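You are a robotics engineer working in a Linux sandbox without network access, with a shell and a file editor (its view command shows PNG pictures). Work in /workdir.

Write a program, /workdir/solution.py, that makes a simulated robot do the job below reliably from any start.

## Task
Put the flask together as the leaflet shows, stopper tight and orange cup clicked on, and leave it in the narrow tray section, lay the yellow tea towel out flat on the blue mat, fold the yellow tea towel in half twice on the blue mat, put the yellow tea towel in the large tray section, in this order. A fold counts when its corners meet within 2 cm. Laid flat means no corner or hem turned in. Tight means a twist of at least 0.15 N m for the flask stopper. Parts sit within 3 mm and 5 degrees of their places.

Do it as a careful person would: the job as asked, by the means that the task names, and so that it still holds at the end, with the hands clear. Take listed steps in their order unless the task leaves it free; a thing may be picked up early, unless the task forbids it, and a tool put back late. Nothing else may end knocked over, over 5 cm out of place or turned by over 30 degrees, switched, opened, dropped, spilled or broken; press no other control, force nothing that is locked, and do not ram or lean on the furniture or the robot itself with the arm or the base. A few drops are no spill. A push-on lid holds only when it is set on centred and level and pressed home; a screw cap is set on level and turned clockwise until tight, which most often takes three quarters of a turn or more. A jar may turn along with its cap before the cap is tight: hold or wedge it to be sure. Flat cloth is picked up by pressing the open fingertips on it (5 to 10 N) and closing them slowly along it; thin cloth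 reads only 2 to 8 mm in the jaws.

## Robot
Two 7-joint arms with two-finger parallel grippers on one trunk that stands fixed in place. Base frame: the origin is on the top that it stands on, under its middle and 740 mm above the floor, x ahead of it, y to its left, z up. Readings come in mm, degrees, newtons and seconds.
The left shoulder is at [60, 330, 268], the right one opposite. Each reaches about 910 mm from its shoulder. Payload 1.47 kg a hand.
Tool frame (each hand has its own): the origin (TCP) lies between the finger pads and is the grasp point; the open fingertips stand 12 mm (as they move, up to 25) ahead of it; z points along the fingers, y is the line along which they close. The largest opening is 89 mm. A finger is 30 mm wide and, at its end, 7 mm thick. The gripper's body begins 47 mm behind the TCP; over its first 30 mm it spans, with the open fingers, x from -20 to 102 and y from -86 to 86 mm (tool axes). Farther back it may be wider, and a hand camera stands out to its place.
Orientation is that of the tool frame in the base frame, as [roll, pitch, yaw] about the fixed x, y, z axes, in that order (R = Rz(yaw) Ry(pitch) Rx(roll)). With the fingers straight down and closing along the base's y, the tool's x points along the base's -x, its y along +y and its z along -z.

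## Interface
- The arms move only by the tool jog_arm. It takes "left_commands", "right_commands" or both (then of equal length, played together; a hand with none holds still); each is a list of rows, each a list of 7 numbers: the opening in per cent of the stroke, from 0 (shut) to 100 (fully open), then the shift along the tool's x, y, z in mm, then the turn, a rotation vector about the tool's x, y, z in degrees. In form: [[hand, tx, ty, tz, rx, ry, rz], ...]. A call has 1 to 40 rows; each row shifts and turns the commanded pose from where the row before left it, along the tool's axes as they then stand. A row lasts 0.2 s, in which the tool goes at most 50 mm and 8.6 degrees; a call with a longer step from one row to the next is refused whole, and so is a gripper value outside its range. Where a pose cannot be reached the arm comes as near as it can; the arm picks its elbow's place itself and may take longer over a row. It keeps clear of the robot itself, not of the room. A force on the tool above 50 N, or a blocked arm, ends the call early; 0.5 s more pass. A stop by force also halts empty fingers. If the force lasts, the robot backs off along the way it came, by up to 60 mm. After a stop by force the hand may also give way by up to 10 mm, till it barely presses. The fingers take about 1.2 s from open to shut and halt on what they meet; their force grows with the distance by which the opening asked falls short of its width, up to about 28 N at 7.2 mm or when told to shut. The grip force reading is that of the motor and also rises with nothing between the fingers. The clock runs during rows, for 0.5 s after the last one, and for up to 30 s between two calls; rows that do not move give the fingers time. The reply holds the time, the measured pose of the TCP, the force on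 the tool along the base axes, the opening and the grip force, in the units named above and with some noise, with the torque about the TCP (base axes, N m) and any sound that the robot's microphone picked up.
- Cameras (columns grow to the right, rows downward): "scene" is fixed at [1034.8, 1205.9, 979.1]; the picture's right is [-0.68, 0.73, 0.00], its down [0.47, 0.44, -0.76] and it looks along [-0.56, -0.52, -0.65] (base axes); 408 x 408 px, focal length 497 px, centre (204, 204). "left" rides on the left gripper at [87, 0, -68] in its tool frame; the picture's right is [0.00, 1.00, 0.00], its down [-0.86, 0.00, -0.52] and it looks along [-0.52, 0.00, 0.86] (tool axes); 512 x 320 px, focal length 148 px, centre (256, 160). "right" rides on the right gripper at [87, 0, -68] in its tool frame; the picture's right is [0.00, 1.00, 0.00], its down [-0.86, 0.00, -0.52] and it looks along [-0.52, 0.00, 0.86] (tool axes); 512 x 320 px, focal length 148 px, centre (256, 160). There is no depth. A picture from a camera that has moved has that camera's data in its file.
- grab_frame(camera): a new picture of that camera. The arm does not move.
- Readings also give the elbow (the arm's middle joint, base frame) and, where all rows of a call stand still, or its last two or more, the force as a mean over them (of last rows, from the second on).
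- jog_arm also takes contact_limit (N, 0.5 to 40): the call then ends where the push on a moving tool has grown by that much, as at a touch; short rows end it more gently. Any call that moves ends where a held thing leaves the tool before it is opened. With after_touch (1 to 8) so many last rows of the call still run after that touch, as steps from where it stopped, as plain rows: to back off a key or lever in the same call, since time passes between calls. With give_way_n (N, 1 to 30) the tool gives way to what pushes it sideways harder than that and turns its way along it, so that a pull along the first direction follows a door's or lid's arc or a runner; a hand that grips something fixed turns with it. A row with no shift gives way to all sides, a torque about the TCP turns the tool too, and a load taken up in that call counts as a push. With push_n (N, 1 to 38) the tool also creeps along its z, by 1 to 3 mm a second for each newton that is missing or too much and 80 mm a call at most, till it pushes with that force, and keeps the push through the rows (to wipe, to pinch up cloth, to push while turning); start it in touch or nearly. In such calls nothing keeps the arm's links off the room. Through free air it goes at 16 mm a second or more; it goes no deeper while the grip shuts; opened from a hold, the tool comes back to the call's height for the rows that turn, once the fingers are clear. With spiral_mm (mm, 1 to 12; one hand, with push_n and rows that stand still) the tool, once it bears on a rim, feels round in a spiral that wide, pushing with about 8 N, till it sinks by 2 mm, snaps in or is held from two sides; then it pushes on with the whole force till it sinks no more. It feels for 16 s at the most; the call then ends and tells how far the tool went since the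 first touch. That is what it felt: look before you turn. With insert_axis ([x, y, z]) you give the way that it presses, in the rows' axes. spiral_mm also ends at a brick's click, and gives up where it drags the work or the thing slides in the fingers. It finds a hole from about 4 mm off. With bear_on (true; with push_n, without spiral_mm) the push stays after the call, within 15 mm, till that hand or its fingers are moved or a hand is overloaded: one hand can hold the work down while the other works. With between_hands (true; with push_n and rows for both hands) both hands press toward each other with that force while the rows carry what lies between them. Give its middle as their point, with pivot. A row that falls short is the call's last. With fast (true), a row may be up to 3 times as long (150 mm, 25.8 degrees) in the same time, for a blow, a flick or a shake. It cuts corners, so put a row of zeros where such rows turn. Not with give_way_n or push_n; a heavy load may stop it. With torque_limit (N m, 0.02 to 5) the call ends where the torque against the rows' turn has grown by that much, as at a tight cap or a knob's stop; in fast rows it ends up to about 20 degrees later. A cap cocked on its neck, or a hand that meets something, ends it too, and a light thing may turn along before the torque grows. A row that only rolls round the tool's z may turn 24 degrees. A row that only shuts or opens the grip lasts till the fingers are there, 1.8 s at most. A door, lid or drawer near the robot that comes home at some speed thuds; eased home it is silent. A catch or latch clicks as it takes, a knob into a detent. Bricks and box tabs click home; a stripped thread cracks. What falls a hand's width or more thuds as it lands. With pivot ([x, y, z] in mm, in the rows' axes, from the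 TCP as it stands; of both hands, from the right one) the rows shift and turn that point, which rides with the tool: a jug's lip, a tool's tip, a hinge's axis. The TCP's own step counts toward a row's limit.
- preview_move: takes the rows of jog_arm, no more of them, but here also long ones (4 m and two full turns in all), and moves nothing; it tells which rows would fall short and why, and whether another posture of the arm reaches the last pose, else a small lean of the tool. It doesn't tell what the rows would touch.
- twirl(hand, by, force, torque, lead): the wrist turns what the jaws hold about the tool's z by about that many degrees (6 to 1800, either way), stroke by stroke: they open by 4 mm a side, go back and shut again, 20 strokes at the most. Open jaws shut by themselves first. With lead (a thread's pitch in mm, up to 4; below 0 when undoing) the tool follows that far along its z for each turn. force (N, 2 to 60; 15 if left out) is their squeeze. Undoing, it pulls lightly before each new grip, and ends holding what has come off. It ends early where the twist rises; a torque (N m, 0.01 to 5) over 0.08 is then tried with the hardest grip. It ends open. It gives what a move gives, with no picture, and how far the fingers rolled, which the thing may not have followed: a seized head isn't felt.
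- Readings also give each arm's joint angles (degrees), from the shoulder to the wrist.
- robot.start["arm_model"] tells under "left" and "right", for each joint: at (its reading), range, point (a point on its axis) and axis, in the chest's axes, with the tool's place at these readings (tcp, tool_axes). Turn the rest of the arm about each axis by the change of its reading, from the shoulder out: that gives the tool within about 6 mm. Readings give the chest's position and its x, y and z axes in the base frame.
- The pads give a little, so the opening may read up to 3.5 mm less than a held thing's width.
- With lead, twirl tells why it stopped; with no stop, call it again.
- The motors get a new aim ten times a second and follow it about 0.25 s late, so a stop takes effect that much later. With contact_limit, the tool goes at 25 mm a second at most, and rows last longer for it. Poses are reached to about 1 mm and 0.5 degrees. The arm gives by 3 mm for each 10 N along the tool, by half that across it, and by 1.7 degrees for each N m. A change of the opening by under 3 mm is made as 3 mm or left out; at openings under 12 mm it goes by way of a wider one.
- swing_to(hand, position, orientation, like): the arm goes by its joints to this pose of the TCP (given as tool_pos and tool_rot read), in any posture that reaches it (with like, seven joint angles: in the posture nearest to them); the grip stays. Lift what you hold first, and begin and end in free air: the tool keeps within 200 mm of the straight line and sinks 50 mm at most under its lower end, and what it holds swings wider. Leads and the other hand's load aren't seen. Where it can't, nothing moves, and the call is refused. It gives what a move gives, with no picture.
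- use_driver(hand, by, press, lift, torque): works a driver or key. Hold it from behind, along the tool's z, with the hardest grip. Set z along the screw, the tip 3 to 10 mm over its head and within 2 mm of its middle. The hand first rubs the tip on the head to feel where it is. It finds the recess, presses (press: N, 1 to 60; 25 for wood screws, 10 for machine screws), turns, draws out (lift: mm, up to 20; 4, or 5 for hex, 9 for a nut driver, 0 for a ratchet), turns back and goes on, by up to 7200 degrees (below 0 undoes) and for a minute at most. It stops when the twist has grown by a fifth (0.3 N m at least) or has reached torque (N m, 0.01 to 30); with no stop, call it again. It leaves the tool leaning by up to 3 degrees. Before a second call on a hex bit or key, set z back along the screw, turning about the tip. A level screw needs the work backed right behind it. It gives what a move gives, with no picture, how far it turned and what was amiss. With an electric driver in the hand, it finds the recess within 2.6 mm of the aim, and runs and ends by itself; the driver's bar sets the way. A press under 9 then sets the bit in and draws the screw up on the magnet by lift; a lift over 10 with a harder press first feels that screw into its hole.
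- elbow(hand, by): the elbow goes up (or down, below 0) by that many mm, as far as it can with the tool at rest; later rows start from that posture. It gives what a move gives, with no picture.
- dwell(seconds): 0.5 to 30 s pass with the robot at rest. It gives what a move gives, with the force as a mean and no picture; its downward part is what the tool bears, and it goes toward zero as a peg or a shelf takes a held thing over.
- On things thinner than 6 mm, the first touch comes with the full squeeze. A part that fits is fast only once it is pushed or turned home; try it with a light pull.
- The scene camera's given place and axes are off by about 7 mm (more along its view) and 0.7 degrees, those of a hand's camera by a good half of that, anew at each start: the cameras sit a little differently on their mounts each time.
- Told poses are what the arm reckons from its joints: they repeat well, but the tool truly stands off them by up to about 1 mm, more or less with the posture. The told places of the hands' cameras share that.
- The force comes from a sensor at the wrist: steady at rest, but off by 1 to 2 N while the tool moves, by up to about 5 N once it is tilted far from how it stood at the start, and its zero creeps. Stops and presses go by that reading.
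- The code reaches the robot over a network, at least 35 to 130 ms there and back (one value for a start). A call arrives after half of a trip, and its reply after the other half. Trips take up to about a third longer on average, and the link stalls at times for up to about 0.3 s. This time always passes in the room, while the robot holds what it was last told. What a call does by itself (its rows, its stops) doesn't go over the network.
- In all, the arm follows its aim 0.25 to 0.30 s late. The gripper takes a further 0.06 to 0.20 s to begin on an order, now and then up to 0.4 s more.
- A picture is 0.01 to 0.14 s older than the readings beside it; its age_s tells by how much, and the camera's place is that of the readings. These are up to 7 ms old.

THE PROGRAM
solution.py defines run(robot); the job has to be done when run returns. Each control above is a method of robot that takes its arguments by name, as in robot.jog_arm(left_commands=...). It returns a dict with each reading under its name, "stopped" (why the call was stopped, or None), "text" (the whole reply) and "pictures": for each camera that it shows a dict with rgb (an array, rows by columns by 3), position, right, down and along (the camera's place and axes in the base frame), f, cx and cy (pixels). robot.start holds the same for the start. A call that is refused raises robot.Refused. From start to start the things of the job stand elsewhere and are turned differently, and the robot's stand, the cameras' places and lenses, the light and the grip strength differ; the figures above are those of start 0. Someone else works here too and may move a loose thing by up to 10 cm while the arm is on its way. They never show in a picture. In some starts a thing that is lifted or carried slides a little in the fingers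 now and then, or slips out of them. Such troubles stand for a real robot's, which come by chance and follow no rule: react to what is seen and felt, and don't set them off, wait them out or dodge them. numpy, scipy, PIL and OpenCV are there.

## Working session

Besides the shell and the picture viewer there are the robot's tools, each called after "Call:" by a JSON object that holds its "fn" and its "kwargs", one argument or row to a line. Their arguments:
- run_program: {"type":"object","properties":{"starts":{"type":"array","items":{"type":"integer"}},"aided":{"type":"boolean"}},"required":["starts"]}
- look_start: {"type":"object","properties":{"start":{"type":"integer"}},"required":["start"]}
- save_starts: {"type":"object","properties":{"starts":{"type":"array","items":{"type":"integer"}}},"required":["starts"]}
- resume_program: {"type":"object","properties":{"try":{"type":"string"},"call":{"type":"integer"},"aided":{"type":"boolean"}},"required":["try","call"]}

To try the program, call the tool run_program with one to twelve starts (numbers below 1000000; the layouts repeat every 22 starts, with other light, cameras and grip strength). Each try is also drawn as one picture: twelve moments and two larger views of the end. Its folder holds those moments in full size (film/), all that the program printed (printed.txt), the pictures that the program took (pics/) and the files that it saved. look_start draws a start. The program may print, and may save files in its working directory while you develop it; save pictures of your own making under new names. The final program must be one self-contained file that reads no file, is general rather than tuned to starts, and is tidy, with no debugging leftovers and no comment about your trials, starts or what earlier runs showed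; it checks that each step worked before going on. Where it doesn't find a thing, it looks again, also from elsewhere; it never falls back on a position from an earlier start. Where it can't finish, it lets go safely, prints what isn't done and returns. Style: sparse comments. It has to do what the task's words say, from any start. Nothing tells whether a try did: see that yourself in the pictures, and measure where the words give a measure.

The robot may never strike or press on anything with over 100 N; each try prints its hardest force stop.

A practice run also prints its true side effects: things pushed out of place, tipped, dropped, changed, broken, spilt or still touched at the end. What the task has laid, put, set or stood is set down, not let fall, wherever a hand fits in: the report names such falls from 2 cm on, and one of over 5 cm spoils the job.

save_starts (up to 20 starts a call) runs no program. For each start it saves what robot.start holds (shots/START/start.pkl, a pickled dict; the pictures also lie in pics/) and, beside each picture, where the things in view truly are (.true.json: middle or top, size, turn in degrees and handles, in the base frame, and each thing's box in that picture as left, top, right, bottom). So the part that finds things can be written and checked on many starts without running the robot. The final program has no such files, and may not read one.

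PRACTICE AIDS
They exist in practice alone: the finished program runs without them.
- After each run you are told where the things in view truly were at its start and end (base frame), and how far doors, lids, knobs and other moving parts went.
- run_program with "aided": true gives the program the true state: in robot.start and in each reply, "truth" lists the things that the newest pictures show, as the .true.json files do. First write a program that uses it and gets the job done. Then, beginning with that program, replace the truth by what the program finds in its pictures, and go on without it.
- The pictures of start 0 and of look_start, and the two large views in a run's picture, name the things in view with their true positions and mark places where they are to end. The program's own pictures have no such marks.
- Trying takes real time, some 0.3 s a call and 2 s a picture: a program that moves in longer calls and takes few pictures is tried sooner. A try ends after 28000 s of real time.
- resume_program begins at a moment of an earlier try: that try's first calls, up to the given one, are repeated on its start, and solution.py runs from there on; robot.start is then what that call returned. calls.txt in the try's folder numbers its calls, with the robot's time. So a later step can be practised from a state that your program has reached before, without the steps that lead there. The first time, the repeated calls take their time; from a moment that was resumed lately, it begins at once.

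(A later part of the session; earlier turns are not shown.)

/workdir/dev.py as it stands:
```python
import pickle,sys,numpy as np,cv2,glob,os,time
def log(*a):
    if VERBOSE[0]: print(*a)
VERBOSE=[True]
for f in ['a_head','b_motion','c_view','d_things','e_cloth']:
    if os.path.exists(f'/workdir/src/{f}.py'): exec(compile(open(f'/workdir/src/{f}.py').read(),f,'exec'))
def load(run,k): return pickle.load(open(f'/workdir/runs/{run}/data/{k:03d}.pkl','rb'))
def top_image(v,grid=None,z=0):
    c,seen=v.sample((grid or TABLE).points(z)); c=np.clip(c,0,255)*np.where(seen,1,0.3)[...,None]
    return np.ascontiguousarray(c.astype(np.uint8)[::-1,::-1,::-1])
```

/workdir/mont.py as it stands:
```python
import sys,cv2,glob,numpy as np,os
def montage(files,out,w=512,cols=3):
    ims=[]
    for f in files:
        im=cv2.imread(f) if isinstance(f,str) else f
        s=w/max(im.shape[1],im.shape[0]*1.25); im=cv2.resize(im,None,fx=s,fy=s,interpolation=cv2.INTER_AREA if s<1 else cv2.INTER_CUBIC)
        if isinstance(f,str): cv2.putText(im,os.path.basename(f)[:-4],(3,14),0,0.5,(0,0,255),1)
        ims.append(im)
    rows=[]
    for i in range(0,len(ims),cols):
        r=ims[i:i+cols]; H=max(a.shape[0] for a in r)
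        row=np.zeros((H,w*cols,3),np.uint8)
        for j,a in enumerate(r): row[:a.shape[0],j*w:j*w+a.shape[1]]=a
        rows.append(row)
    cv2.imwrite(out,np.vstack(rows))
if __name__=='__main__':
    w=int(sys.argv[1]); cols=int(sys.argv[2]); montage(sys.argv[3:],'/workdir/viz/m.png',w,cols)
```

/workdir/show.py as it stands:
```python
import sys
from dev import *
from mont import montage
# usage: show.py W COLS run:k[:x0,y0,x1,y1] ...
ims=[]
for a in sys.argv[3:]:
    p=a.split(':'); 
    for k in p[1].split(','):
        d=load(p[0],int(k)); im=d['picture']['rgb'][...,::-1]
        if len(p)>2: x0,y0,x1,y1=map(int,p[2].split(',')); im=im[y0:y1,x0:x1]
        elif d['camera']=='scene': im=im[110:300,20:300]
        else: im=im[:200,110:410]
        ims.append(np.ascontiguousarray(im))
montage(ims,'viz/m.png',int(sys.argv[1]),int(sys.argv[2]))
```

View /workdir/start0/pics/000_scene.png

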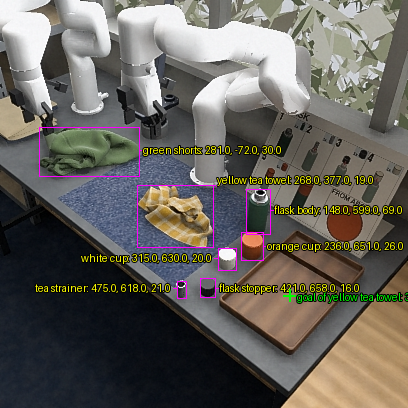

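```bash
cd /workdir; sed 's/ q\[[^]]*\]//g' runs/010_start1/trace.txt | cut -c1-210 | grep -v '^calib' | sed -n 18,150p
```

```text
  [32.9|33] jog_arm  L p[399.4,399.2,179.5] r[-180,0,130] F[-0.2,-0.1,0.2] M0.0 w88.7 g0 
  PIC 8 left
  [35.3|36] swing_to  L p[399.7,398.8,179.6] r[-180,0,130] F[0.3,0.1,-0.1] M0.0 w88.7 g0 
tray [280.8 775.2  -1.  344.4 214.1] [1.5663953542508513, 0.03171859502689012]
part flask body [123.2 605.4] 0.74
part orange cup [205.9 606.6] 0.9
part white cup [411.5 600.6] 0.79
part stopper [303.5 589.7] 0.58
part strainer [489.8 497.7] 0.61
  [38.0|39] jog_arm  L p[398.7,399.3,224.7] r[-180,0,130] F[-0.3,0.2,0.0] M0.0 w88.7 g0 
  [41.2|42] jog_arm  L p[125.0,605.5,227.7] r[180,0,167] F[-0.1,0.0,-0.2] M0.0 w88.7 g0 
  [42.2|43] jog_arm  L p[123.2,605.7,225.8] r[180,0,167] F[-0.1,-0.1,0.2] M0.0 w88.7 g0 
  PIC 9 left
top flask body [124.6 607.3] 0.68
  [47.4|47] jog_arm  L p[120.0,607.0,225.5] r[-180,0,42] F[0.1,0.1,0.0] M0.01 w88.7 g0 ['the left forearm leant on something, up to 61 N', 'stopped in row 17 (left hand): the arm was blocked (forearm on somethi
  PIC 10 left
top flask body [123.9 604. ] 0.75
   TRUTH flask body [123.0, 606.0, 68.0] 0 -93.0 [0.0, 136.0]
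  [50.1|51] jog_arm  L p[119.2,608.5,205.9] r[-180,1,26] F[0.0,-0.1,0.1] M0.0 w81.9 g0 ['the left forearm leant on something, up to 61 N', 'stopped in row 4 (left hand): the arm was blocked (forearm on somethin
  [55.7|58] jog_arm {'contact_limit': 4} L p[118.9,608.9,100.9] r[180,1,26] F[0.0,0.0,0.0] M0.01 w81.9 g0 
  [56.7|59] jog_arm  L p[123.9,604.7,100.8] r[180,1,26] F[-0.2,-0.1,-0.1] M0.0 w81.9 g0 
  [57.7|59] jog_arm  L p[124.1,605.6,100.9] r[180,1,26] F[-0.3,-0.2,0.1] M0.0 w81.9 g0 
  [59.7|61] jog_arm  L p[124.8,605.6,101.0] r[180,1,26] F[-0.3,-0.1,0.1] M0.02 w58.1 g20 
  [63.3|67] swing_to  R p[469.8,-42.4,209.9] r[-152,-90,72] F[0.5,-0.8,3.5] M0.11 w88.7 g0 
  [64.6|69] jog_arm  L p[124.7,605.9,176.2] r[180,1,26] F[-0.2,0.0,-2.4] M0.0 w58.1 g20 
  [69.4|77] jog_arm  L p[435.3,152.9,175.8] r[180,0,-80] F[-0.1,-0.3,-1.9] M0.01 w58.1 g20 
  [71.0|80] swing_to  L p[435.3,153.0,175.9] r[180,0,-80] F[-0.1,-0.1,-2.3] M0.01 w58.1 g20 
  [72.1|82] jog_arm  L p[435.4,153.3,141.9] r[180,0,-80] F[-0.1,-0.1,-2.2] M0.01 w58.1 g20 
  [74.8|86] jog_arm {'contact_limit': 4} L p[435.3,153.7,101.7] r[180,0,-80] F[0.0,0.0,-2.1] M0.0 w58.1 g20 ["stopped in row 10 (left hand): the force on the tool changed by as much as was asked; the commanded 
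stand flask body -0.3111973380347308
  [76.0|88] jog_arm  L p[435.4,153.5,101.8] r[180,0,-80] F[-0.1,0.0,-0.1] M0.0 w77.5 g0 
  [77.5|90] jog_arm  L p[435.1,153.7,182.1] r[180,0,-80] F[-0.1,-0.1,-0.3] M0.0 w77.5 g0 
  [78.3|91] jog_arm  L p[435.0,153.0,225.3] r[-180,0,-80] F[0.1,0.2,-0.2] M0.01 w77.5 g0 
  [80.0|92] jog_arm  L p[434.9,153.6,225.5] r[180,0,-115] F[-0.1,-0.5,-0.1] M0.01 w77.5 g0 
  [81.0|94] jog_arm  L p[434.7,154.7,226.5] r[180,0,-115] F[-0.1,-0.2,-0.2] M0.01 w77.5 g0 
  [82.0|95] jog_arm  L p[435.3,154.3,226.0] r[180,0,-115] F[0.0,0.1,0.1] M0.0 w77.5 g0 
  PIC 11 left
top flask body [436.8 155.6] 0.66
  [87.4|101] jog_arm  L p[436.0,154.3,225.5] r[180,0,64] F[0.0,0.0,0.0] M0.01 w77.5 g0 
  [88.5|102] jog_arm  L p[434.7,154.4,226.2] r[180,0,65] F[-0.1,-0.1,-0.1] M0.0 w77.5 g0 
  PIC 12 left
top flask body [437.3 153.3] 0.7
   TRUTH flask body [436.0, 154.0, 69.0] 0 161.0 [1.0, 137.0]
  [90.7|105] jog_arm  R p[451.3,81.0,65.0] r[22,-90,-102] F[0.3,-1.1,3.1] M0.06 w88.7 g0 
  [94.2|108] jog_arm {'contact_limit': 5} R p[436.7,148.8,65.2] r[-157,-90,77] F[0.0,-0.8,3.4] M0.04 w88.7 g0 
  [95.3|109] jog_arm {'contact_limit': 5} R p[437.6,147.8,65.4] r[-163,-90,83] F[0.2,-0.9,3.5] M0.06 w88.7 g0 
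  [96.3|110] jog_arm {'contact_limit': 5} R p[438.7,148.9,65.2] r[-164,-90,84] F[0.3,-1.0,3.6] M0.07 w88.7 g0 
  [98.5|112] jog_arm  R p[438.6,148.9,65.2] r[173,-90,107] F[-0.1,-1.2,3.6] M0.08 w57.5 g20 
  [99.3|113] jog_arm  L p[436.7,154.2,227.0] r[-180,0,65] F[-0.1,0.0,-0.1] M0.0 w77.5 g0 
  [100.3|115] jog_arm  L p[436.8,154.3,227.1] r[180,0,65] F[0.0,0.0,0.0] M0.0 w77.5 g0 
  PIC 13 left
top flask body [439.2 154.5] 0.66
  [105.7|122] jog_arm  L p[437.1,154.0,226.7] r[180,0,-115] F[0.1,-0.1,-0.1] M0.01 w77.5 g0 
  PIC 14 left
top flask body [438.3 155.9] 0.64
   TRUTH flask body [438.0, 155.0, 69.0] 0 160.0 [1.0, 137.0]
  [109.1|127] jog_arm  L p[491.0,497.0,224.0] r[-180,0,-69] F[0.0,0.0,0.1] M0.0 w77.5 g0 
  [111.3|130] jog_arm  L p[489.1,498.5,133.0] r[-180,0,-69] F[-0.1,0.0,0.0] M0.0 w77.5 g0 
  [112.3|131] jog_arm  L p[489.3,497.5,131.8] r[-180,0,-68] F[0.0,-0.1,-0.1] M0.0 w77.5 g0 
  PIC 15 left
top strainer [487.3 497. ] 0.82
  [117.7|138] jog_arm  L p[489.8,497.4,131.1] r[-180,0,111] F[0.2,0.1,0.1] M0.0 w77.5 g0 
  [118.7|139] jog_arm  L p[489.8,498.4,132.1] r[-180,0,111] F[0.0,0.0,0.2] M0.0 w77.5 g0 
  PIC 16 left
top strainer [489.3 498. ] 0.78
   TRUTH strainer [488.0, 498.0, 21.0] 0 26.0 [0.0, 42.0]
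  [122.5|144] jog_arm  L p[488.5,497.1,82.1] r[-180,0,0] F[0.3,-0.1,0.1] M0.0 w45.6 g0 
  [124.5|147] jog_arm {'contact_limit': 4} L p[488.6,497.4,48.6] r[180,0,0] F[0.0,0.0,0.2] M0.0 w45.6 g0 
  [125.6|148] jog_arm  L p[488.6,497.5,49.0] r[180,0,0] F[0.0,0.0,0.2] M0.0 w45.6 g0 
  [127.0|150] jog_arm  L p[488.8,497.4,49.7] r[180,0,0] F[0.1,0.0,0.1] M0.0 w22.1 g20 
  [128.7|152] jog_arm  L p[488.3,497.4,197.8] r[180,0,0] F[0.0,-0.1,-0.4] M0.0 w22.1 g20 
  [131.5|156] jog_arm  L p[438.6,154.7,198.9] r[180,0,-80] F[-0.1,-0.3,0.2] M0.0 w22.1 g20 
  [132.6|158] jog_arm  L p[439.9,154.3,198.7] r[-180,0,-80] F[0.1,0.0,0.1] M0.0 w22.1 g20 
  [133.6|160] jog_arm  L p[438.7,154.6,198.8] r[-180,0,-80] F[0.2,-0.1,0.1] M0.0 w22.1 g20 
  [135.2|162] jog_arm {'contact_limit': 3} L p[438.4,155.3,183.9] r[180,0,-80] F[-0.6,-0.8,0.0] M0.01 w22.1 g20 ["stopped in row 5 (left hand): the force on the tool changed by as much as was asked; the command
set on strainer True 19.200885491622756
   TRUTH strainer [488.0, 498.0, 21.0] 0 26.0 [0.0, 42.0]
  [153.8|206] jog_arm {'push_n': 9,'spiral_mm': 5} L p[437.1,159.5,163.1] r[180,-1,-80] F[-5.1,-4.8,9.5] M-0.01 w22.1 g20 ['the left tool went since the first touch: [-1.8, 5.1, 0.9]']
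  [154.9|209] jog_arm {'contact_limit': 3} L p[436.8,159.3,163.2] r[180,0,-80] F[-1.2,-1.5,1.0] M0.0 w22.1 g20 ["stopped in row 1 (left hand): the force on the tool changed by as much as was asked; the commande
set on strainer True -1.4991145083772608
   TRUTH strainer [488.0, 498.0, 21.0] 0 26.0 [0.0, 42.0]
  [156.1|211] jog_arm  L p[437.1,159.8,163.0] r[180,0,-80] F[0.1,-0.2,0.2] M0.0 w42.2 g0 
  [157.2|214] jog_arm  L p[437.3,162.1,198.2] r[180,0,-80] F[0.2,0.0,0.1] M-0.01 w42.2 g0 
  [158.2|216] jog_arm  L p[439.0,154.8,201.3] r[180,0,-80] F[0.1,-0.1,0.1] M0.0 w0.0 g8 
  [159.2|218] jog_arm  L p[439.1,156.1,201.4] r[-180,0,-80] F[0.1,-0.2,0.1] M0.0 w0.0 g17 
  [160.3|221] jog_arm  L p[439.0,155.7,201.4] r[180,0,-80] F[0.1,-0.4,0.1] M0.0 w0.0 g16 
  [161.1|223] jog_arm  L p[439.1,155.7,201.4] r[180,0,-80] F[0.1,-0.4,0.2] M0.0 w0.0 g16 
  [163.4|228] jog_arm {'contact_limit': 2} L p[439.1,156.2,172.3] r[180,0,-80] F[-0.1,-0.4,0.4] M0.01 w0.0 g16 ["stopped in row 8 (left hand): the force on the tool changed by as much as was asked; the commande
press strainer 146.3 0.30000000000001137
   TRUTH strainer [488.0, 498.0, 21.0] 0 26.0 [0.0, 42.0]
  [164.3|231] jog_arm  L p[438.5,155.6,206.4] r[180,0,-80] F[0.1,-0.2,0.6] M0.01 w0.0 g16 
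  [165.1|232] jog_arm  L p[438.9,155.9,225.0] r[180,0,-80] F[0.1,-0.2,0.3] M0.0 w0.0 g16 
  [169.0|242] jog_arm  L p[304.0,589.1,226.0] r[-180,0,-43] F[0.1,-0.3,0.2] M0.0 w0.0 g16 
  [170.5|245] jog_arm  L p[303.0,589.9,121.3] r[180,0,-43] F[-0.1,-0.2,0.5] M0.0 w0.0 g16 
  PIC 17 left
top stopper [302.6 588.9] 0.74
  [176.6|259] jog_arm  L p[302.7,590.1,120.7] r[-180,0,136] F[0.0,-0.2,0.3] M0.0 w0.0 g16 
  [177.7|261] jog_arm  L p[302.8,590.1,122.0] r[180,0,137] F[-0.1,-0.3,0.3] M0.0 w0.0 g16 
  [178.7|263] jog_arm  L p[303.8,589.5,120.0] r[-180,0,137] F[-0.1,-0.3,0.5] M0.0 w0.0 g16 
  PIC 18 left
top stopper [303.3 590.6] 0.72
   TRUTH stopper [303.0, 589.0, 16.0] 0 112.0 [0.0, 31.0]
  [183.1|273] jog_arm  L p[303.6,589.7,70.7] r[-180,0,0] F[0.1,0.0,0.4] M0.0 w63.2 g0 
  [184.1|275] jog_arm  L p[303.6,589.8,70.8] r[-180,0,0] F[0.0,-0.1,0.5] M0.0 w63.2 g0 
  [186.4|280] jog_arm {'contact_limit': 4} L p[302.8,589.9,34.0] r[180,0,0] F[0.1,-0.3,0.4] M0.0 w63.2 g0 
  [187.4|282] jog_arm  L p[302.8,589.7,32.9] r[-180,0,0] F[-0.1,-0.3,0.3] M0.0 w63.2 g0 
  [189.3|286] jog_arm  L p[302.9,589.7,33.0] r[-180,0,0] F[0.0,-0.2,0.6] M0.0 w38.8 g19 
  [191.0|291] jog_arm  L p[302.8,589.6,191.9] r[180,0,0] F[0.0,-0.2,-0.2] M0.0 w38.8 g19 
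  [195.4|303] jog_arm  L p[439.6,156.3,192.2] r[180,0,-80] F[0.0,0.0,0.0] M0.0 w38.8 g19 
  [197.2|306] jog_arm  L p[439.2,154.5,191.7] r[180,0,-80] F[0.1,-0.1,0.0] M0.0 w38.8 g20 
  [198.2|309] jog_arm  L p[438.2,155.3,192.8] r[180,0,-80] F[0.0,-0.2,0.0] M0.0 w38.8 g19 
  [199.2|312] jog_arm  L p[439.2,155.2,191.4] r[-180,0,-80] F[-0.1,-0.2,0.1] M0.0 w38.8 g20 
  [201.2|317] jog_arm {'contact_limit': 3} L p[439.1,155.2,170.8] r[-180,0,-80] F[-0.1,-0.3,0.9] M0.0 w38.8 g19 ["stopped in row 7 (left hand): the force on the tool changed by as much as was asked; the command
set on stopper True 11.799788468603765
   TRUTH stopper [303.0, 589.0, 16.0] 0 112.0 [0.0, 31.0]
  [212.3|344] jog_arm {'push_n': 9,'spiral_mm': 5} L p[435.6,156.6,157.3] r[-180,0,-80] F[0.0,0.2,1.5] M0.02 w38.8 g19 ['the left tool went since the first touch: [-4.0, 2.4, -13.1]', 'stopped in row 5 (left ha
  [213.4|347] jog_arm {'contact_limit': 3} L p[435.7,156.5,157.3] r[-180,0,-80] F[-0.1,0.1,1.2] M0.0 w38.8 g20 ["stopped in row 1 (left hand): the force on the tool changed by as much as was asked; the commande
set on stopper True -1.700211531396235
   TRUTH stopper [303.0, 589.0, 16.0] 0 112.0 [0.0, 31.0]
  [215.1|350] jog_arm {'push_n': 8} L p[436.0,156.1,157.2] r[-180,0,-80] F[-3.0,0.9,8.5] M0.02 w38.8 g20 
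  [277.9|477] twirl {'by': 1000,'force': 28,'torque': 0.3,'lead': 3} L p[435.1,156.8,152.2] r[-180,0,-64] F[0.0,-0.1,0.4] M0.0 w57.5 g0 ['fingers rolled: 750.0', 'strokes: 7', 'stopped: the twist at the wrist r
5.9, 565.0]
right_tool_pos: [437.1, 150.2, 64.4]
right_tool_rot: [-28.1, -89.4, -51.7]
right_force: [-0.8, -1.3, 2.9]
right_mean force: [-0.17, -1.68, 2.74]
right_moment: [-0.51, -0.17, -0.04]
right_grip_width: 57.5
right_grasp_force: 19.6
right_joint angles: [20.4, 49.9, 11.4, 108.3, 103.6, 76.0, -160.4]
right_elbow: [296.7, -231.0, 418.2]
chest position: [0.0, -0.1, 268.2]
chest axes: [[1.0, 0.0, 0.0], [0.0, 1.0, 0.0], [0.0, 0.0, 1.0]]
```

```bash
cd /workdir; sed 's/ q\[[^]]*\]//g' runs/010_start1/trace.txt | grep -A400 'twirl' | grep -vE '^(right_|chest|5\.9)' | cut -c1-150 | grep -vE 'jog_arm  L' ; grep twirl runs/010_start*/trace.txt | sed 's/.*fingers rolled/rolled/' | cut -c1-420; grep -E '^(set on|press|stand|moment)' runs/010_start[47]/trace.txt | cut -c6-90
```

```text
  [277.9|477] twirl {'by': 1000,'force': 28,'torque': 0.3,'lead': 3} L p[435.1,156.8,152.2] r[-180,0,-64] F[0.0,-0.1,0.4] M0.0 w57.5 g0 ['fingers roll
hardest press of base, trunk or arm so far: 61 N
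stops so far: 2
fingers rolled: 750.0
strokes: 7
stopped: the twist at the wrist rose to the torque asked for
   TRUTH stopper [303.0, 589.0, 16.0] 0 112.0 [0.0, 31.0]
  [282.8|488] jog_arm {'torque_limit': 0.3} L p[435.9,157.9,152.6] r[-180,0,-93] F[2.5,1.9,0.4] M0.4 w38.4 g20 
moment [0.06, -0.03, 0.4]
   TRUTH stopper [303.0, 589.0, 16.0] 0 112.0 [0.0, 31.0]
  [289.3|500] jog_arm {'contact_limit': 2} L p[438.8,154.9,174.9] r[180,0,-80] F[-0.4,0.0,1.2] M0.0 w0.0 g15 ["stopped in row 7 (left hand): the force
press stopper 148.9 -0.09999999999999432
   TRUTH stopper [303.0, 589.0, 16.0] 0 112.0 [0.0, 31.0]
  PIC 19 left
top white cup [410.9 599.8] 0.79
  PIC 20 left
top white cup [412.1 601.1] 0.65
   TRUTH white cup [411.0, 600.0, 20.0] 0 16.0 [0.0, 40.0]
  [313.6|549] jog_arm {'contact_limit': 4} L p[412.4,599.9,36.7] r[180,0,0] F[-0.2,0.1,0.4] M0.0 w71.1 g0 
  [326.5|576] jog_arm {'contact_limit': 3} L p[439.1,155.8,187.3] r[-180,0,-80] F[-0.2,0.5,0.8] M-0.01 w45.9 g19 ["stopped in row 4 (left hand): the f
set on white cup True 32.39905080744484
   TRUTH white cup [411.0, 600.0, 20.0] 0 16.0 [0.0, 40.0]
  [331.6|588] jog_arm {'push_n': 9,'spiral_mm': 5} L p[437.5,154.9,154.8] r[180,0,-80] F[-0.5,0.0,1.1] M0.0 w45.9 g19 ['the left tool went since the f
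  [332.6|590] jog_arm {'contact_limit': 3} L p[437.6,154.8,154.8] r[180,0,-80] F[-0.5,0.0,0.9] M-0.01 w45.9 g19 ["stopped in row 1 (left hand): the fo
set on white cup True -0.10094919255516288
   TRUTH white cup [411.0, 600.0, 20.0] 0 16.0 [0.0, 40.0]
  [339.8|605] jog_arm {'contact_limit': 2} L p[439.0,155.1,182.5] r[180,0,-80] F[-0.4,0.3,1.1] M0.0 w0.0 g14 ["stopped in row 6 (left hand): the force
press white cup 156.5 -0.5
   TRUTH white cup [411.0, 600.0, 20.0] 0 16.0 [0.0, 40.0]
  PIC 21 left
top orange cup [204.8 606.3] 0.89
  PIC 22 left
top orange cup [204.8 607.9] 0.81
   TRUTH orange cup [205.0, 606.0, 26.0] 0 107.0 [0.0, 52.0]
  [358.3|648] jog_arm {'contact_limit': 4} L p[204.9,606.9,40.6] r[180,0,50] F[-0.3,0.1,0.4] M0.0 w81.9 g0 
  [373.8|682] jog_arm {'contact_limit': 3} L p[439.1,154.8,160.0] r[180,0,-80] F[-0.5,0.3,1.1] M0.0 w56.8 g19 ["stopped in row 12 (left hand): the for
set on orange cup True 0.2998353882485105
   TRUTH orange cup [205.0, 606.0, 26.0] 0 107.0 [0.0, 52.0]
  [375.5|686] jog_arm {'push_n': 14} L p[439.3,154.2,159.4] r[180,0,-80] F[-4.4,2.3,13.3] M-0.03 w56.8 g19 
  [382.8|700] jog_arm {'contact_limit': 2} L p[439.0,154.5,190.9] r[-180,0,-80] F[-0.4,0.2,1.2] M0.0 w0.0 g14 ["stopped in row 7 (left hand): the forc
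  [384.5|704] jog_arm {'push_n': 26} L p[441.5,153.7,189.6] r[-179,0,-80] F[-7.0,3.4,26.6] M-0.03 w0.0 g14 ['heard: snap']
press orange cup 163.6 -0.4000000000000057
   TRUTH orange cup [205.0, 606.0, 26.0] 0 107.0 [0.0, 52.0]
  [390.2|714] jog_arm {'contact_limit': 4} L p[438.7,155.3,130.4] r[180,0,-80] F[-0.1,0.1,0.4] M0.0 w81.9 g0 
  [394.6|721] jog_arm  R p[437.1,150.3,64.4] r[-28,-89,-52] F[-0.2,-0.9,3.0] M0.0 w88.7 g0 
  [395.8|723] jog_arm  R p[449.7,80.3,64.8] r[89,-90,-169] F[-0.1,-1.2,2.2] M0.01 w88.7 g0 
  [397.5|726] jog_arm  R p[472.0,-41.4,210.6] r[180,-90,100] F[0.1,-1.1,3.0] M0.04 w88.7 g0 
  [405.9|742] swing_to  L p[154.3,777.0,203.5] r[-180,0,0] F[-0.3,0.2,-2.5] M-0.01 w58.1 g20 
  [409.8|749] jog_arm {'contact_limit': 4} L p[154.9,777.5,134.9] r[-180,0,0] F[-0.4,0.1,-1.7] M-0.01 w58.1 g20 ["stopped in row 10 (left hand): the f
stand flask -0.0931656825447078
  [416.9|756] swing_to  R p[329.8,-120.2,300.1] r[-180,0,50] F[-0.2,-0.4,-1.2] M0.0 w88.7 g0 
  PIC 23 left
   TRUTH flask body [156.0, 778.0, 74.0] 0 -119.0 [6.0, 142.0]
   TRUTH orange cup [156.0, 778.0, 144.0] 0 52.0 [118.0, 170.0]
   TRUTH white cup [156.0, 779.0, 143.0] 0 20.0 [123.0, 163.0]
   TRUTH stopper [156.0, 778.0, 140.0] 0 95.0 [124.0, 155.0]
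   TRUTH strainer [156.0, 777.0, 131.0] 0 29.0 [110.0, 152.0]
rolled: 750.0', 'strokes: 7', 'stopped: the twist at the wrist rose to the torque asked for']
rolled: 733.0', 'strokes: 7', 'stopped: the twist at the wrist rose to the torque asked for']
rolled: 726.0', 'strokes: 7', 'stopped: the twist at the wrist rose to the torque asked for']
010_start4/trace.txt:stand flask body 0.30336957112939444
010_start4/trace.txt:set on strainer False -0.3015695809438057
010_start4/trace.txt:press strainer 145.2 -0.8000000000000114
010_start4/trace.txt:set on stopper True 9.099571309330287
010_start4/trace.txt:set on stopper True -1.6004286906697303
010_start4/trace.txt:moment [-0.15, 0.35, -0.08]
010_start4/trace.txt:press stopper 148.8 -0.19999999999998863
010_start4/trace.txt:set on white cup True -0.09935190715472686
010_start4/trace.txt:press white cup 156.4 -0.5999999999999943
010_start4/trace.txt:set on orange cup True -1.8019957099434691
010_start4/trace.txt:press orange cup 163.6 -0.4000000000000057
010_start4/trace.txt:stand flask -0.29993820736197563
010_start7/trace.txt:stand flask body 0.4023478831502132
010_start7/trace.txt:set on strainer True 19.299424590740273
010_start7/trace.txt:set on strainer True -1.2005754092597272
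010_start7/trace.txt:press strainer 145.6 -0.4000000000000057
010_start7/trace.txt:set on stopper True 11.299584815052356
010_start7/trace.txt:set on stopper True -0.40041518494763295
010_start7/trace.txt:moment [-0.13, 0.36, -0.17]
010_start7/trace.txt:press stopper 148.7 -0.30000000000001137
010_start7/trace.txt:set on white cup True 31.099379675140995
010_start7/trace.txt:set on white cup True -0.0006203248589997656
010_start7/trace.txt:press white cup 156.4 -0.5999999999999943
010_start7/trace.txt:set on orange cup True 0.09866207601612587
010_start7/trace.txt:press orange cup 163.4 -0.5999999999999943
010_start7/trace.txt:stand flask 0.2999138114829236
```

```bash
cd /workdir; python3 - <<'E'
import json,glob
for s in range(22):
    t={}
    for f in glob.glob(f'shots/{s}/pics/*scene*.true.json'):
        d=json.load(open(f))
        d=d if isinstance(d,list) else d.get('things',d)
        for x in d: t[x['name']]=x
    if s==0: print(list(t)); print(t['yellow tea towel'])
    print(s,' '.join('%s(%d,%d)'%(n.split()[-1][:4] if 'cup' not in n else n[:3],*t[n]['centre'][:2]) for n in t if 'centre' in t[n]))
E
```

```text
['narrow tray section', 'flask body', 'tea strainer', 'white cup', 'flask stopper', 'orange cup', 'yellow tea towel', 'blue mat', 'large tray section', 'green shorts']
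{'name': 'yellow tea towel', 'centre': [268.0, 377.0, 19.0], 'corners': [[335.0, 511.0, 4.0], [307.0, 548.0, 2.0], [201.0, 308.0, 32.0], [321.0, 271.0, 2.0]], 'top_z': 52.0, 'own_corners': [[317.0, 342.0, 2.0], [230.0, 299.0, 2.0], [272.0, 347.0, 39.0], [307.0, 548.0, 2.0]], 'lies_open': 0.26, 'box': [137, 185, 213, 247]}
0 body(148,599) stra(475,618) whi(315,630) stop(421,658) ora(236,651) towe(268,377) shor(281,-72)
1 body(123,606) stra(488,498) whi(411,600) stop(303,589) ora(205,606) towe(307,326) leaf(-40,652) tray(280,774) shor(281,-122)
2 body(106,649) stra(500,694) whi(308,642) stop(429,644) ora(199,641) towe(230,400) leaf(-73,646) tray(257,815) shor(281,-72)
3 body(105,636) stra(303,665) whi(396,629) stop(496,543) ora(238,635) towe(232,372) leaf(-75,680) shor(281,-72) tray(288,822)
4 body(84,646) stra(474,630) whi(248,626) stop(356,645) ora(169,645) towe(300,405) leaf(-75,638) tray(274,827) shor(281,-72)
5 body(145,653) stra(419,666) whi(317,652) stop(433,603) ora(245,653) towe(285,378) leaf(-44,669) shor(281,-72) tray(300,822)
6 body(115,656) stra(459,673) whi(430,599) stop(217,635) ora(324,648) towe(315,409) leaf(-45,714) shor(281,-72) tray(287,813)
7 body(129,602) stra(499,586) whi(288,591) stop(398,590) ora(211,595) towe(287,313) leaf(-47,659) shor(281,-122) tray(301,778)
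8 body(127,639) stra(454,678) whi(390,655) stop(469,610) ora(269,653) towe(286,377) leaf(-73,654) shor(281,-72) tray(278,825)
9 body(136,630) stra(483,784) whi(359,660) stop(441,619) ora(237,642) towe(239,373) leaf(-46,698) shor(281,-72) tray(276,820)
10 body(129,578) stra(463,601) whi(320,592) stop(382,592) ora(237,592) towe(296,328) leaf(-58,624) shor(281,-122) tray(265,752)
11 body(131,649) stra(407,676) whi(321,642) stop(414,596) ora(236,633) towe(265,394) leaf(-61,664) shor(281,-72) tray(300,821)
12 body(128,595) stra(470,622) whi(325,591) stop(404,615) ora(227,599) towe(309,352) leaf(-52,670) tray(262,772) shor(281,-122)
13 body(120,658) stra(450,644) whi(319,632) stop(393,649) ora(201,645) towe(289,390) shor(281,-72) leaf(-86,649) tray(302,830)
14 body(136,625) stra(458,636) whi(309,632) stop(373,637) ora(237,623) towe(284,381) leaf(-78,678) tray(276,790) shor(281,-72)
15 body(135,643) stra(480,614) whi(318,637) stop(390,653) ora(231,635) towe(231,423) leaf(-47,656) shor(281,-72) tray(284,816)
16 body(116,644) stra(450,677) whi(338,649) stop(408,594) ora(224,640) towe(269,352) leaf(-52,699) shor(281,-72) tray(265,823)
17 body(128,652) stra(414,673) whi(287,634) stop(380,619) ora(213,640) towe(282,376) leaf(-51,660) shor(281,-72) tray(299,825)
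18 body(112,646) stra(464,669) whi(414,608) stop(345,643) ora(259,636) towe(291,354) leaf(-51,694) shor(281,-72) tray(269,828)
19 body(145,584) stra(328,618) whi(462,594) stop(364,556) ora(261,597) towe(277,322) leaf(-47,622) shor(281,-122) tray(284,766)
20 body(145,660) stra(459,668) whi(307,633) stop(381,658) ora(236,643) towe(281,424) leaf(-72,688) shor(281,-72) tray(272,824)
21 body(124,654) stra(464,656) whi(303,662) stop(384,611) ora(214,650) towe(288,377) leaf(-45,664) shor(281,-72) tray(280,825)
```

```bash
cd /workdir; grep -h spiral runs/010_start*/trace.txt | sed "s/.*\['the left tool/['the left tool/" | cut -c1-330; ls runs/010_start1; grep -h -E 'TOWEL|pinch|length|span|flaps|box' runs/011_start{0,4,5,2}/trace.txt | sed 's/array//g; s/  */ /g' | cut -c1-200
```

```text
['the left tool went since the first touch: [-1.8, 5.1, 0.9]']
['the left tool went since the first touch: [-4.0, 2.4, -13.1]', 'stopped in row 5 (left hand): it sank and bears again, or is held from two sides; the commanded pose is now the measured one']
['the left tool went since the first touch: [-2.3, -0.4, -32.3]', 'stopped in row 5 (left hand): it sank and bears again, or is held from two sides; the commanded pose is now the measured one']
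['the left tool went since the first touch: [-0.9, -0.2, -10.7]', 'stopped in row 5 (left hand): it sank and bears again, or is held from two sides; the commanded pose is now the measured one']
['the left tool went since the first touch: [-4.5, -0.9, 0.3]']
['the left tool went since the first touch: [-3.0, 1.5, -11.5]', 'stopped in row 5 (left hand): it sank and bears again, or is held from two sides; the commanded pose is now the measured one']
['the left tool went since the first touch: [-2.8, -0.5, -31.3]', 'stopped in row 5 (left hand): it sank and bears again, or is held from two sides; the commanded pose is now the measured one']
calls.txt
data
film
film.png
pics
printed.txt
solution.py
trace.txt
 TOWEL [[317, 342, 2], [230, 299, 2], [272, 347, 39], [307, 548, 2]] 0.26 52.0
pinch {'left': (([300., 527.]), -105, 0.0, 'c3@22')}
 TOWEL [[317, 342, 2], [230, 299, 2], [272, 348, 38], [307, 550, 2]] 0.26 52.0
pinch {'left': (([263., 282.]), 81, 3.5, 'c1@37')}
 TOWEL [[225, 471, 4], [298, 503, 4], [277, 198, 2], [426, 253, 12]] 0.39 49.0
length 356.7035884316276
 TOWEL [[224, 471, 6], [298, 502, 7], [277, 198, 2], [426, 254, 14]] 0.39 49.0
pinch {'left': (([279., 219.]), 78, 0.0, 'c2@21')}
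 TOWEL [[224, 471, 6], [298, 502, 7], [273, 199, 2], [426, 254, 14]] 0.39 49.0
 TOWEL [[337, 373, 2], [263, 321, 2], [177, 523, 2], [395, 544, 2]] 0.32 55.0
pinch {'left': (([195., 511.]), -30, 0.0, 'c2@21')}
 TOWEL [[337, 373, 2], [263, 321, 2], [174, 518, 2], [395, 544, 2]] 0.32 55.0
pinch {'left': (([260., 321.]), 74, 2.9, 'c1@2')}
 TOWEL [[346, 414, 2], [234, 496, 2], [285, 202, 7], [330, 201, 4]] 0.3 48.0
length 359.79617841216714
 TOWEL [[346, 414, 2], [234, 496, 2], [284, 201, 6], [330, 200, 3]] 0.31 46.0
pinch {'left': (([284., 221.]), 70, 4.8, 'c2@19')}
 TOWEL [[305, 237, 2], [459, 155, 2], [263, 253, 5], [241, 511, 2]] 0.49 35.0
length 456.55249424354264
pinch {'right': (([443., 171.]), 131, 1.6, 'c1@21')}
span 493.70000000000005 stopped in row 11 (left hand): the force on the tool changed by as much as was asked; the commanded pose now lies on the row's line, as far along as the tool got 1.9 0.8
 TOWEL [[349, 296, 3], [174, 140, 4], [444, 434, 21], [234, 565, 19]] 0.54 38.0
flaps [(([446., 444.]), 262, 'c2@10')]
pinch {'right': (([425., 436.]), -159, 0.0, 'c2@18')}
span 407.6 None 1.9 0.0
 TOWEL [[318, 351, 2], [250, 287, 3], [298, 381, 40], [339, 512, 2]] 0.25 59.0
pinch {'left': (([325., 509.]), -119, 0.0, 'c3@13')}
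 TOWEL [[318, 351, 2], [249, 287, 2], [301, 391, 33], [334, 518, 2]] 0.26 58.0
pinch {'left': (([233., 300.]), 41, 3.6, 'c1@21')}
 TOWEL [[340, 281, 16], [192, 514, 8], [322, 229, 7], [537, 266, -29]] 0.41 40.0
length 429.2083526680253
pinch {'right': (([517., 268.]), 141, 0.0, 'c3@20')}
 TOWEL [[340, 281, 17], [193, 509, 14], [336, 226, 7], [524, 281, -47]] 0.41 33.0
pinch {'left': (([342., 245.]), 74, 0.0, 'c2@20')}
 TOWEL [[339, 282, 16], [193, 509, 13], [334, 227, 5], [527, 279, -43]] 0.41 34.0
span 498.6 None 36.0 36.0
 TOWEL [[339, 282, 16], [193, 509, 13], [334, 227, 5], [527, 279, -43]] 0.41 34.0
flaps [(([538., 266.]), 447, 'c3@17'), (([336., 224.]), 374, 'c2@3')]
pinch {'right': (([343., 245.]), 70, 3.2, 'c2@20')}
 TOWEL [[256, 375, 2], [186, 320, 2], [237, 408, 27], [278, 554, 2]] 0.26 58.0
pinch {'left': (([256., 541.]), -105, 4.4, 'c3@25')}
 TOWEL [[406, 186, 2], [381, 103, 2], [268, 454, 2], [215, 557, 11]] 0.38 36.0
length 468.012831020689
pinch {'right': (([367., 120.]), 127, 5.3, 'c1@21')}
span 483.40000000000003 stopped in row 9 (right hand): the force on the tool changed by as much as was asked; the commanded pose now lies on the row's line, as far along as the tool got 2.0 2.4
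 TOWEL [[372, 191, 13], [266, 81, 2], [411, 463, 2], [228, 589, 5]] 0.54 26.0
flaps [(([410., 466.]), 218, 'c2@3'), (([370., 192.]), 410, 'c0@2')]
pinch {'right': (([350., 200.]), 158, 2.7, 'c0@24')}
span 398.79999999999995 stopped in row 4 (right hand): the force on the tool changed by as much as was asked; the commanded pose now lies on the row's line, as far along as the tool got 2.0 2.7
 TOWEL [[457, 113, 14], [167, 134, 11], [230, 544, 2], [471, 517, 3]] 0.9 25.0
box [321. 341.] [297. 447.] -4 0.904
pinch {'left': (([229., 544.]), -54, 3.6, 'c2@1'), 'right': (([176., 143.]), 43, 0.0, 'c1@12')}
span 407.5 None 2.7 0.0
 TOWEL [[380, 210, 4], [214, 456, 6], [176, 524, 3], [435, 598, 1]] 0.52 33.0
box [341. 391.] [280. 372.] 13 0.658
pinch {'left': (([422., 580.]), -124, 0.0, 'c3@22'), 'right': (([386., 234.]), 91, 2.4, 'c0@24')}
span 408.59999999999997 None 0.0 2.4
 TOWEL [[457, 118, 23], [179, 141, 2], [246, 396, 3], [337, 156, 2]] 0.3 55.0
box [259. 196.] [228. 375.] 36 0.525
```

```bash
cd /workdir; sed 's/ q\[[^]]*\]//g; s/ F\[[^]]*\] M[-0-9.]*//g' runs/011_start4/trace.txt | grep -v '^calib' | cut -c1-170 | sed -n 32,62p; ls runs/011_start4/film runs/011_start4/data
```

```text
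  [46.3|50] swing_to  R p[329.9,-120.2,299.4] r[180,0,50] w36.0 g0 
  [49.0|52] swing_to  L p[344.8,329.7,330.0] r[180,0,0] w36.0 g0 
  PIC 10 left
   TOWEL [[337, 373, 2], [263, 321, 2], [174, 518, 2], [395, 544, 2]] 0.32 55.0
  [51.3|54] swing_to  L p[259.6,320.8,129.8] r[-160,4,75] w36.0 g0 
  [52.3|56] jog_arm  L p[260.7,320.9,74.8] r[-151,7,76] w32.0 g0 
  [54.8|64] jog_arm {'contact_limit': 4} L p[260.3,320.7,41.3] r[-151,7,76] w32.0 g0 ["stopped in row 9 (left hand): the force on the tool changed by as much as was asked
  [56.2|69] jog_arm {'push_n': 7} L p[259.8,320.8,38.0] r[-151,7,76] w32.3 g0 
  [63.0|91] jog_arm {'push_n': 7} L p[255.9,320.6,32.6] r[-151,6,75] w2.9 g11 
pinch {'left': (array([260., 321.]), 74, 2.9, 'c1@2')}
  [64.1|98] jog_arm  L p[253.8,321.1,118.1] r[-151,7,75] w2.9 g10 
  [67.6|114] swing_to  L p[400.1,320.7,490.7] r[-180,0,-63] w2.9 g11 
  [74.6|143] jog_arm  L p[214.4,540.2,44.9] r[171,-5,-63] w2.9 g11 
  [75.5|147] elbow {'by': 150} L p[214.4,539.8,44.8] r[171,-5,-63] w2.9 g10 ['left hand out of reach, approached as far as the arm can: row 1']
  [77.7|155] swing_to  R p[350.1,141.1,280.3] r[-180,0,0] w36.0 g0 
  PIC 11 right
   TOWEL [[346, 414, 2], [234, 496, 2], [285, 202, 7], [330, 201, 4]] 0.3 48.0
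length 359.79617841216714
  [79.1|159] jog_arm  L p[214.4,539.9,44.8] r[171,-5,-63] w35.5 g0 R p[350.0,140.2,279.9] r[-180,0,0] w36.0 g0 
  [80.5|162] jog_arm  L p[213.6,540.4,130.6] r[171,-5,-63] w35.5 g0 R p[349.9,139.9,130.2] r[-180,0,0] w36.0 g0 
  [81.3|163] jog_arm  R p[350.1,139.7,169.5] r[-180,0,0] w36.0 g0 
  [83.5|164] swing_to  R p[330.1,-119.8,300.1] r[-180,0,50] w36.0 g0 
  [86.2|166] swing_to  L p[345.1,329.8,330.1] r[-180,0,0] w35.5 g0 
  PIC 12 left
   TOWEL [[346, 414, 2], [234, 496, 2], [284, 201, 6], [330, 200, 3]] 0.31 46.0
  [89.0|168] swing_to  L p[283.6,220.1,130.1] r[-170,-1,70] w35.5 g0 
  [90.0|169] jog_arm  L p[283.7,220.6,74.8] r[-160,-2,70] w31.7 g0 
  [92.3|172] jog_arm {'contact_limit': 4} L p[283.8,220.6,33.6] r[-160,-2,70] w31.7 g0 
  [93.7|175] jog_arm {'push_n': 7} L p[284.7,219.9,32.1] r[-161,-2,70] w32.0 g0 
  [100.5|192] jog_arm {'push_n': 7} L p[282.8,221.0,30.1] r[-160,-2,70] w4.8 g28 
pinch {'left': (array([284., 221.]), 70, 4.8, 'c2@19')}
runs/011_start4/data:
001.pkl
002.pkl
003.pkl
004.pkl
005.pkl
006.pkl
007.pkl
008.pkl
009.pkl
010.pkl
011.pkl
012.pkl
013.pkl
014.pkl
015.pkl
016.pkl

runs/011_start4/film:
00_0s.png
01_12s.png
02_31s.png
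03_43s.png
04_55s.png
05_75s.png
06_92s.png
07_112s.png
08_126s.png
09_134s.png
10_163s.png
11_163s.png
```

```bash
cd /workdir; python3 show.py 500 3 011_start4:10,11,12,13,14,15
```

```text
(no output)
```

View /workdir/viz/m.png

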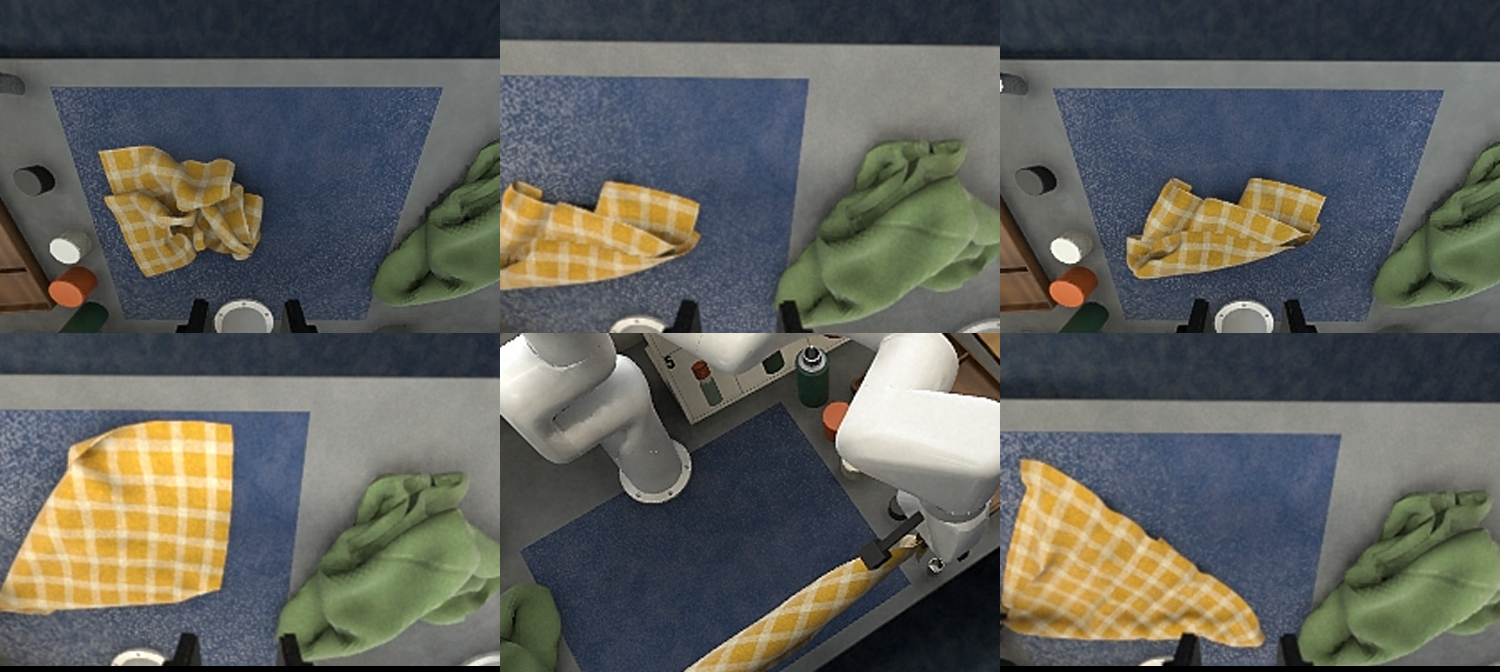

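```bash
cd /workdir; ls runs/030_start2/data runs/032_start2/data | tr '\n' ' '; grep -E 'PIC|TOWEL|pinch|box' runs/030_start2/trace.txt | sed 's/array//g; s/  */ /g' | cut -c1-150; python3 show.py 375 4 030_start2:1,3,5,6,7,8:96,0,416,240 032_start2:2,4,6,8,10:96,0,416,240
```

```text
runs/030_start2/data: 001.pkl 002.pkl 003.pkl 004.pkl 005.pkl 006.pkl 007.pkl 008.pkl  runs/032_start2/data: 001.pkl 002.pkl 003.pkl 004.pkl 005.pkl 006.pkl 007.pkl 008.pkl 009.pkl 010.pkl  PIC 1 left
 TOWEL [[438, 112, 12], [436, 114, 2], [411, 537, 16], [436, 544, 26]] 0.5 26.0
box [367. 332.] [160. 452.] 0 0.945
pinch [(5.3, ([301.2, 148.5, 27.7])), (10.0, ([425.4, 149.5, 28.1]))] None
box at [([301., 70., 190.]), ([423., 70., 190.])] [5.3, 10.0]
 PIC 2 left
 PIC 3 right
 TOWEL [[433, 66, 207], [284, 66, 105], [425, 340, 12], [433, 336, 17]] 0.34 207.0
box at [([300., 297., 17.]), ([423., 297., 17.])] [5.3, 10.0]
 PIC 4 left
 PIC 5 right
 TOWEL [[433, 293, 34], [289, 217, 23], [425, 340, 12], [433, 336, 17]] 0.26 34.0
box spread [163, 48, 183, 43, 187, 9]
 PIC 6 right
 TOWEL [[432, 315, 27], [289, 217, 23], [425, 340, 12], [433, 336, 17]] 0.27 32.0
box spread [173, 26, 183, 21, 187, 9]
box at [([300., 303., 14.]), ([423., 298., 17.])] [40.0, 40.0]
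 PIC 7 right
 TOWEL [[432, 317, 27], [289, 217, 24], [425, 340, 13], [433, 336, 17]] 0.27 27.0
box spread [174, 24, 183, 19, 187, 9]
 PIC 8 left
 TOWEL [[436, 324, 17], [289, 217, 24], [425, 340, 12], [433, 336, 17]] 0.27 26.0
box [354. 237.] [161. 231.] -3 0.955
box spread [182, 19, 183, 12, 187, 9]
```

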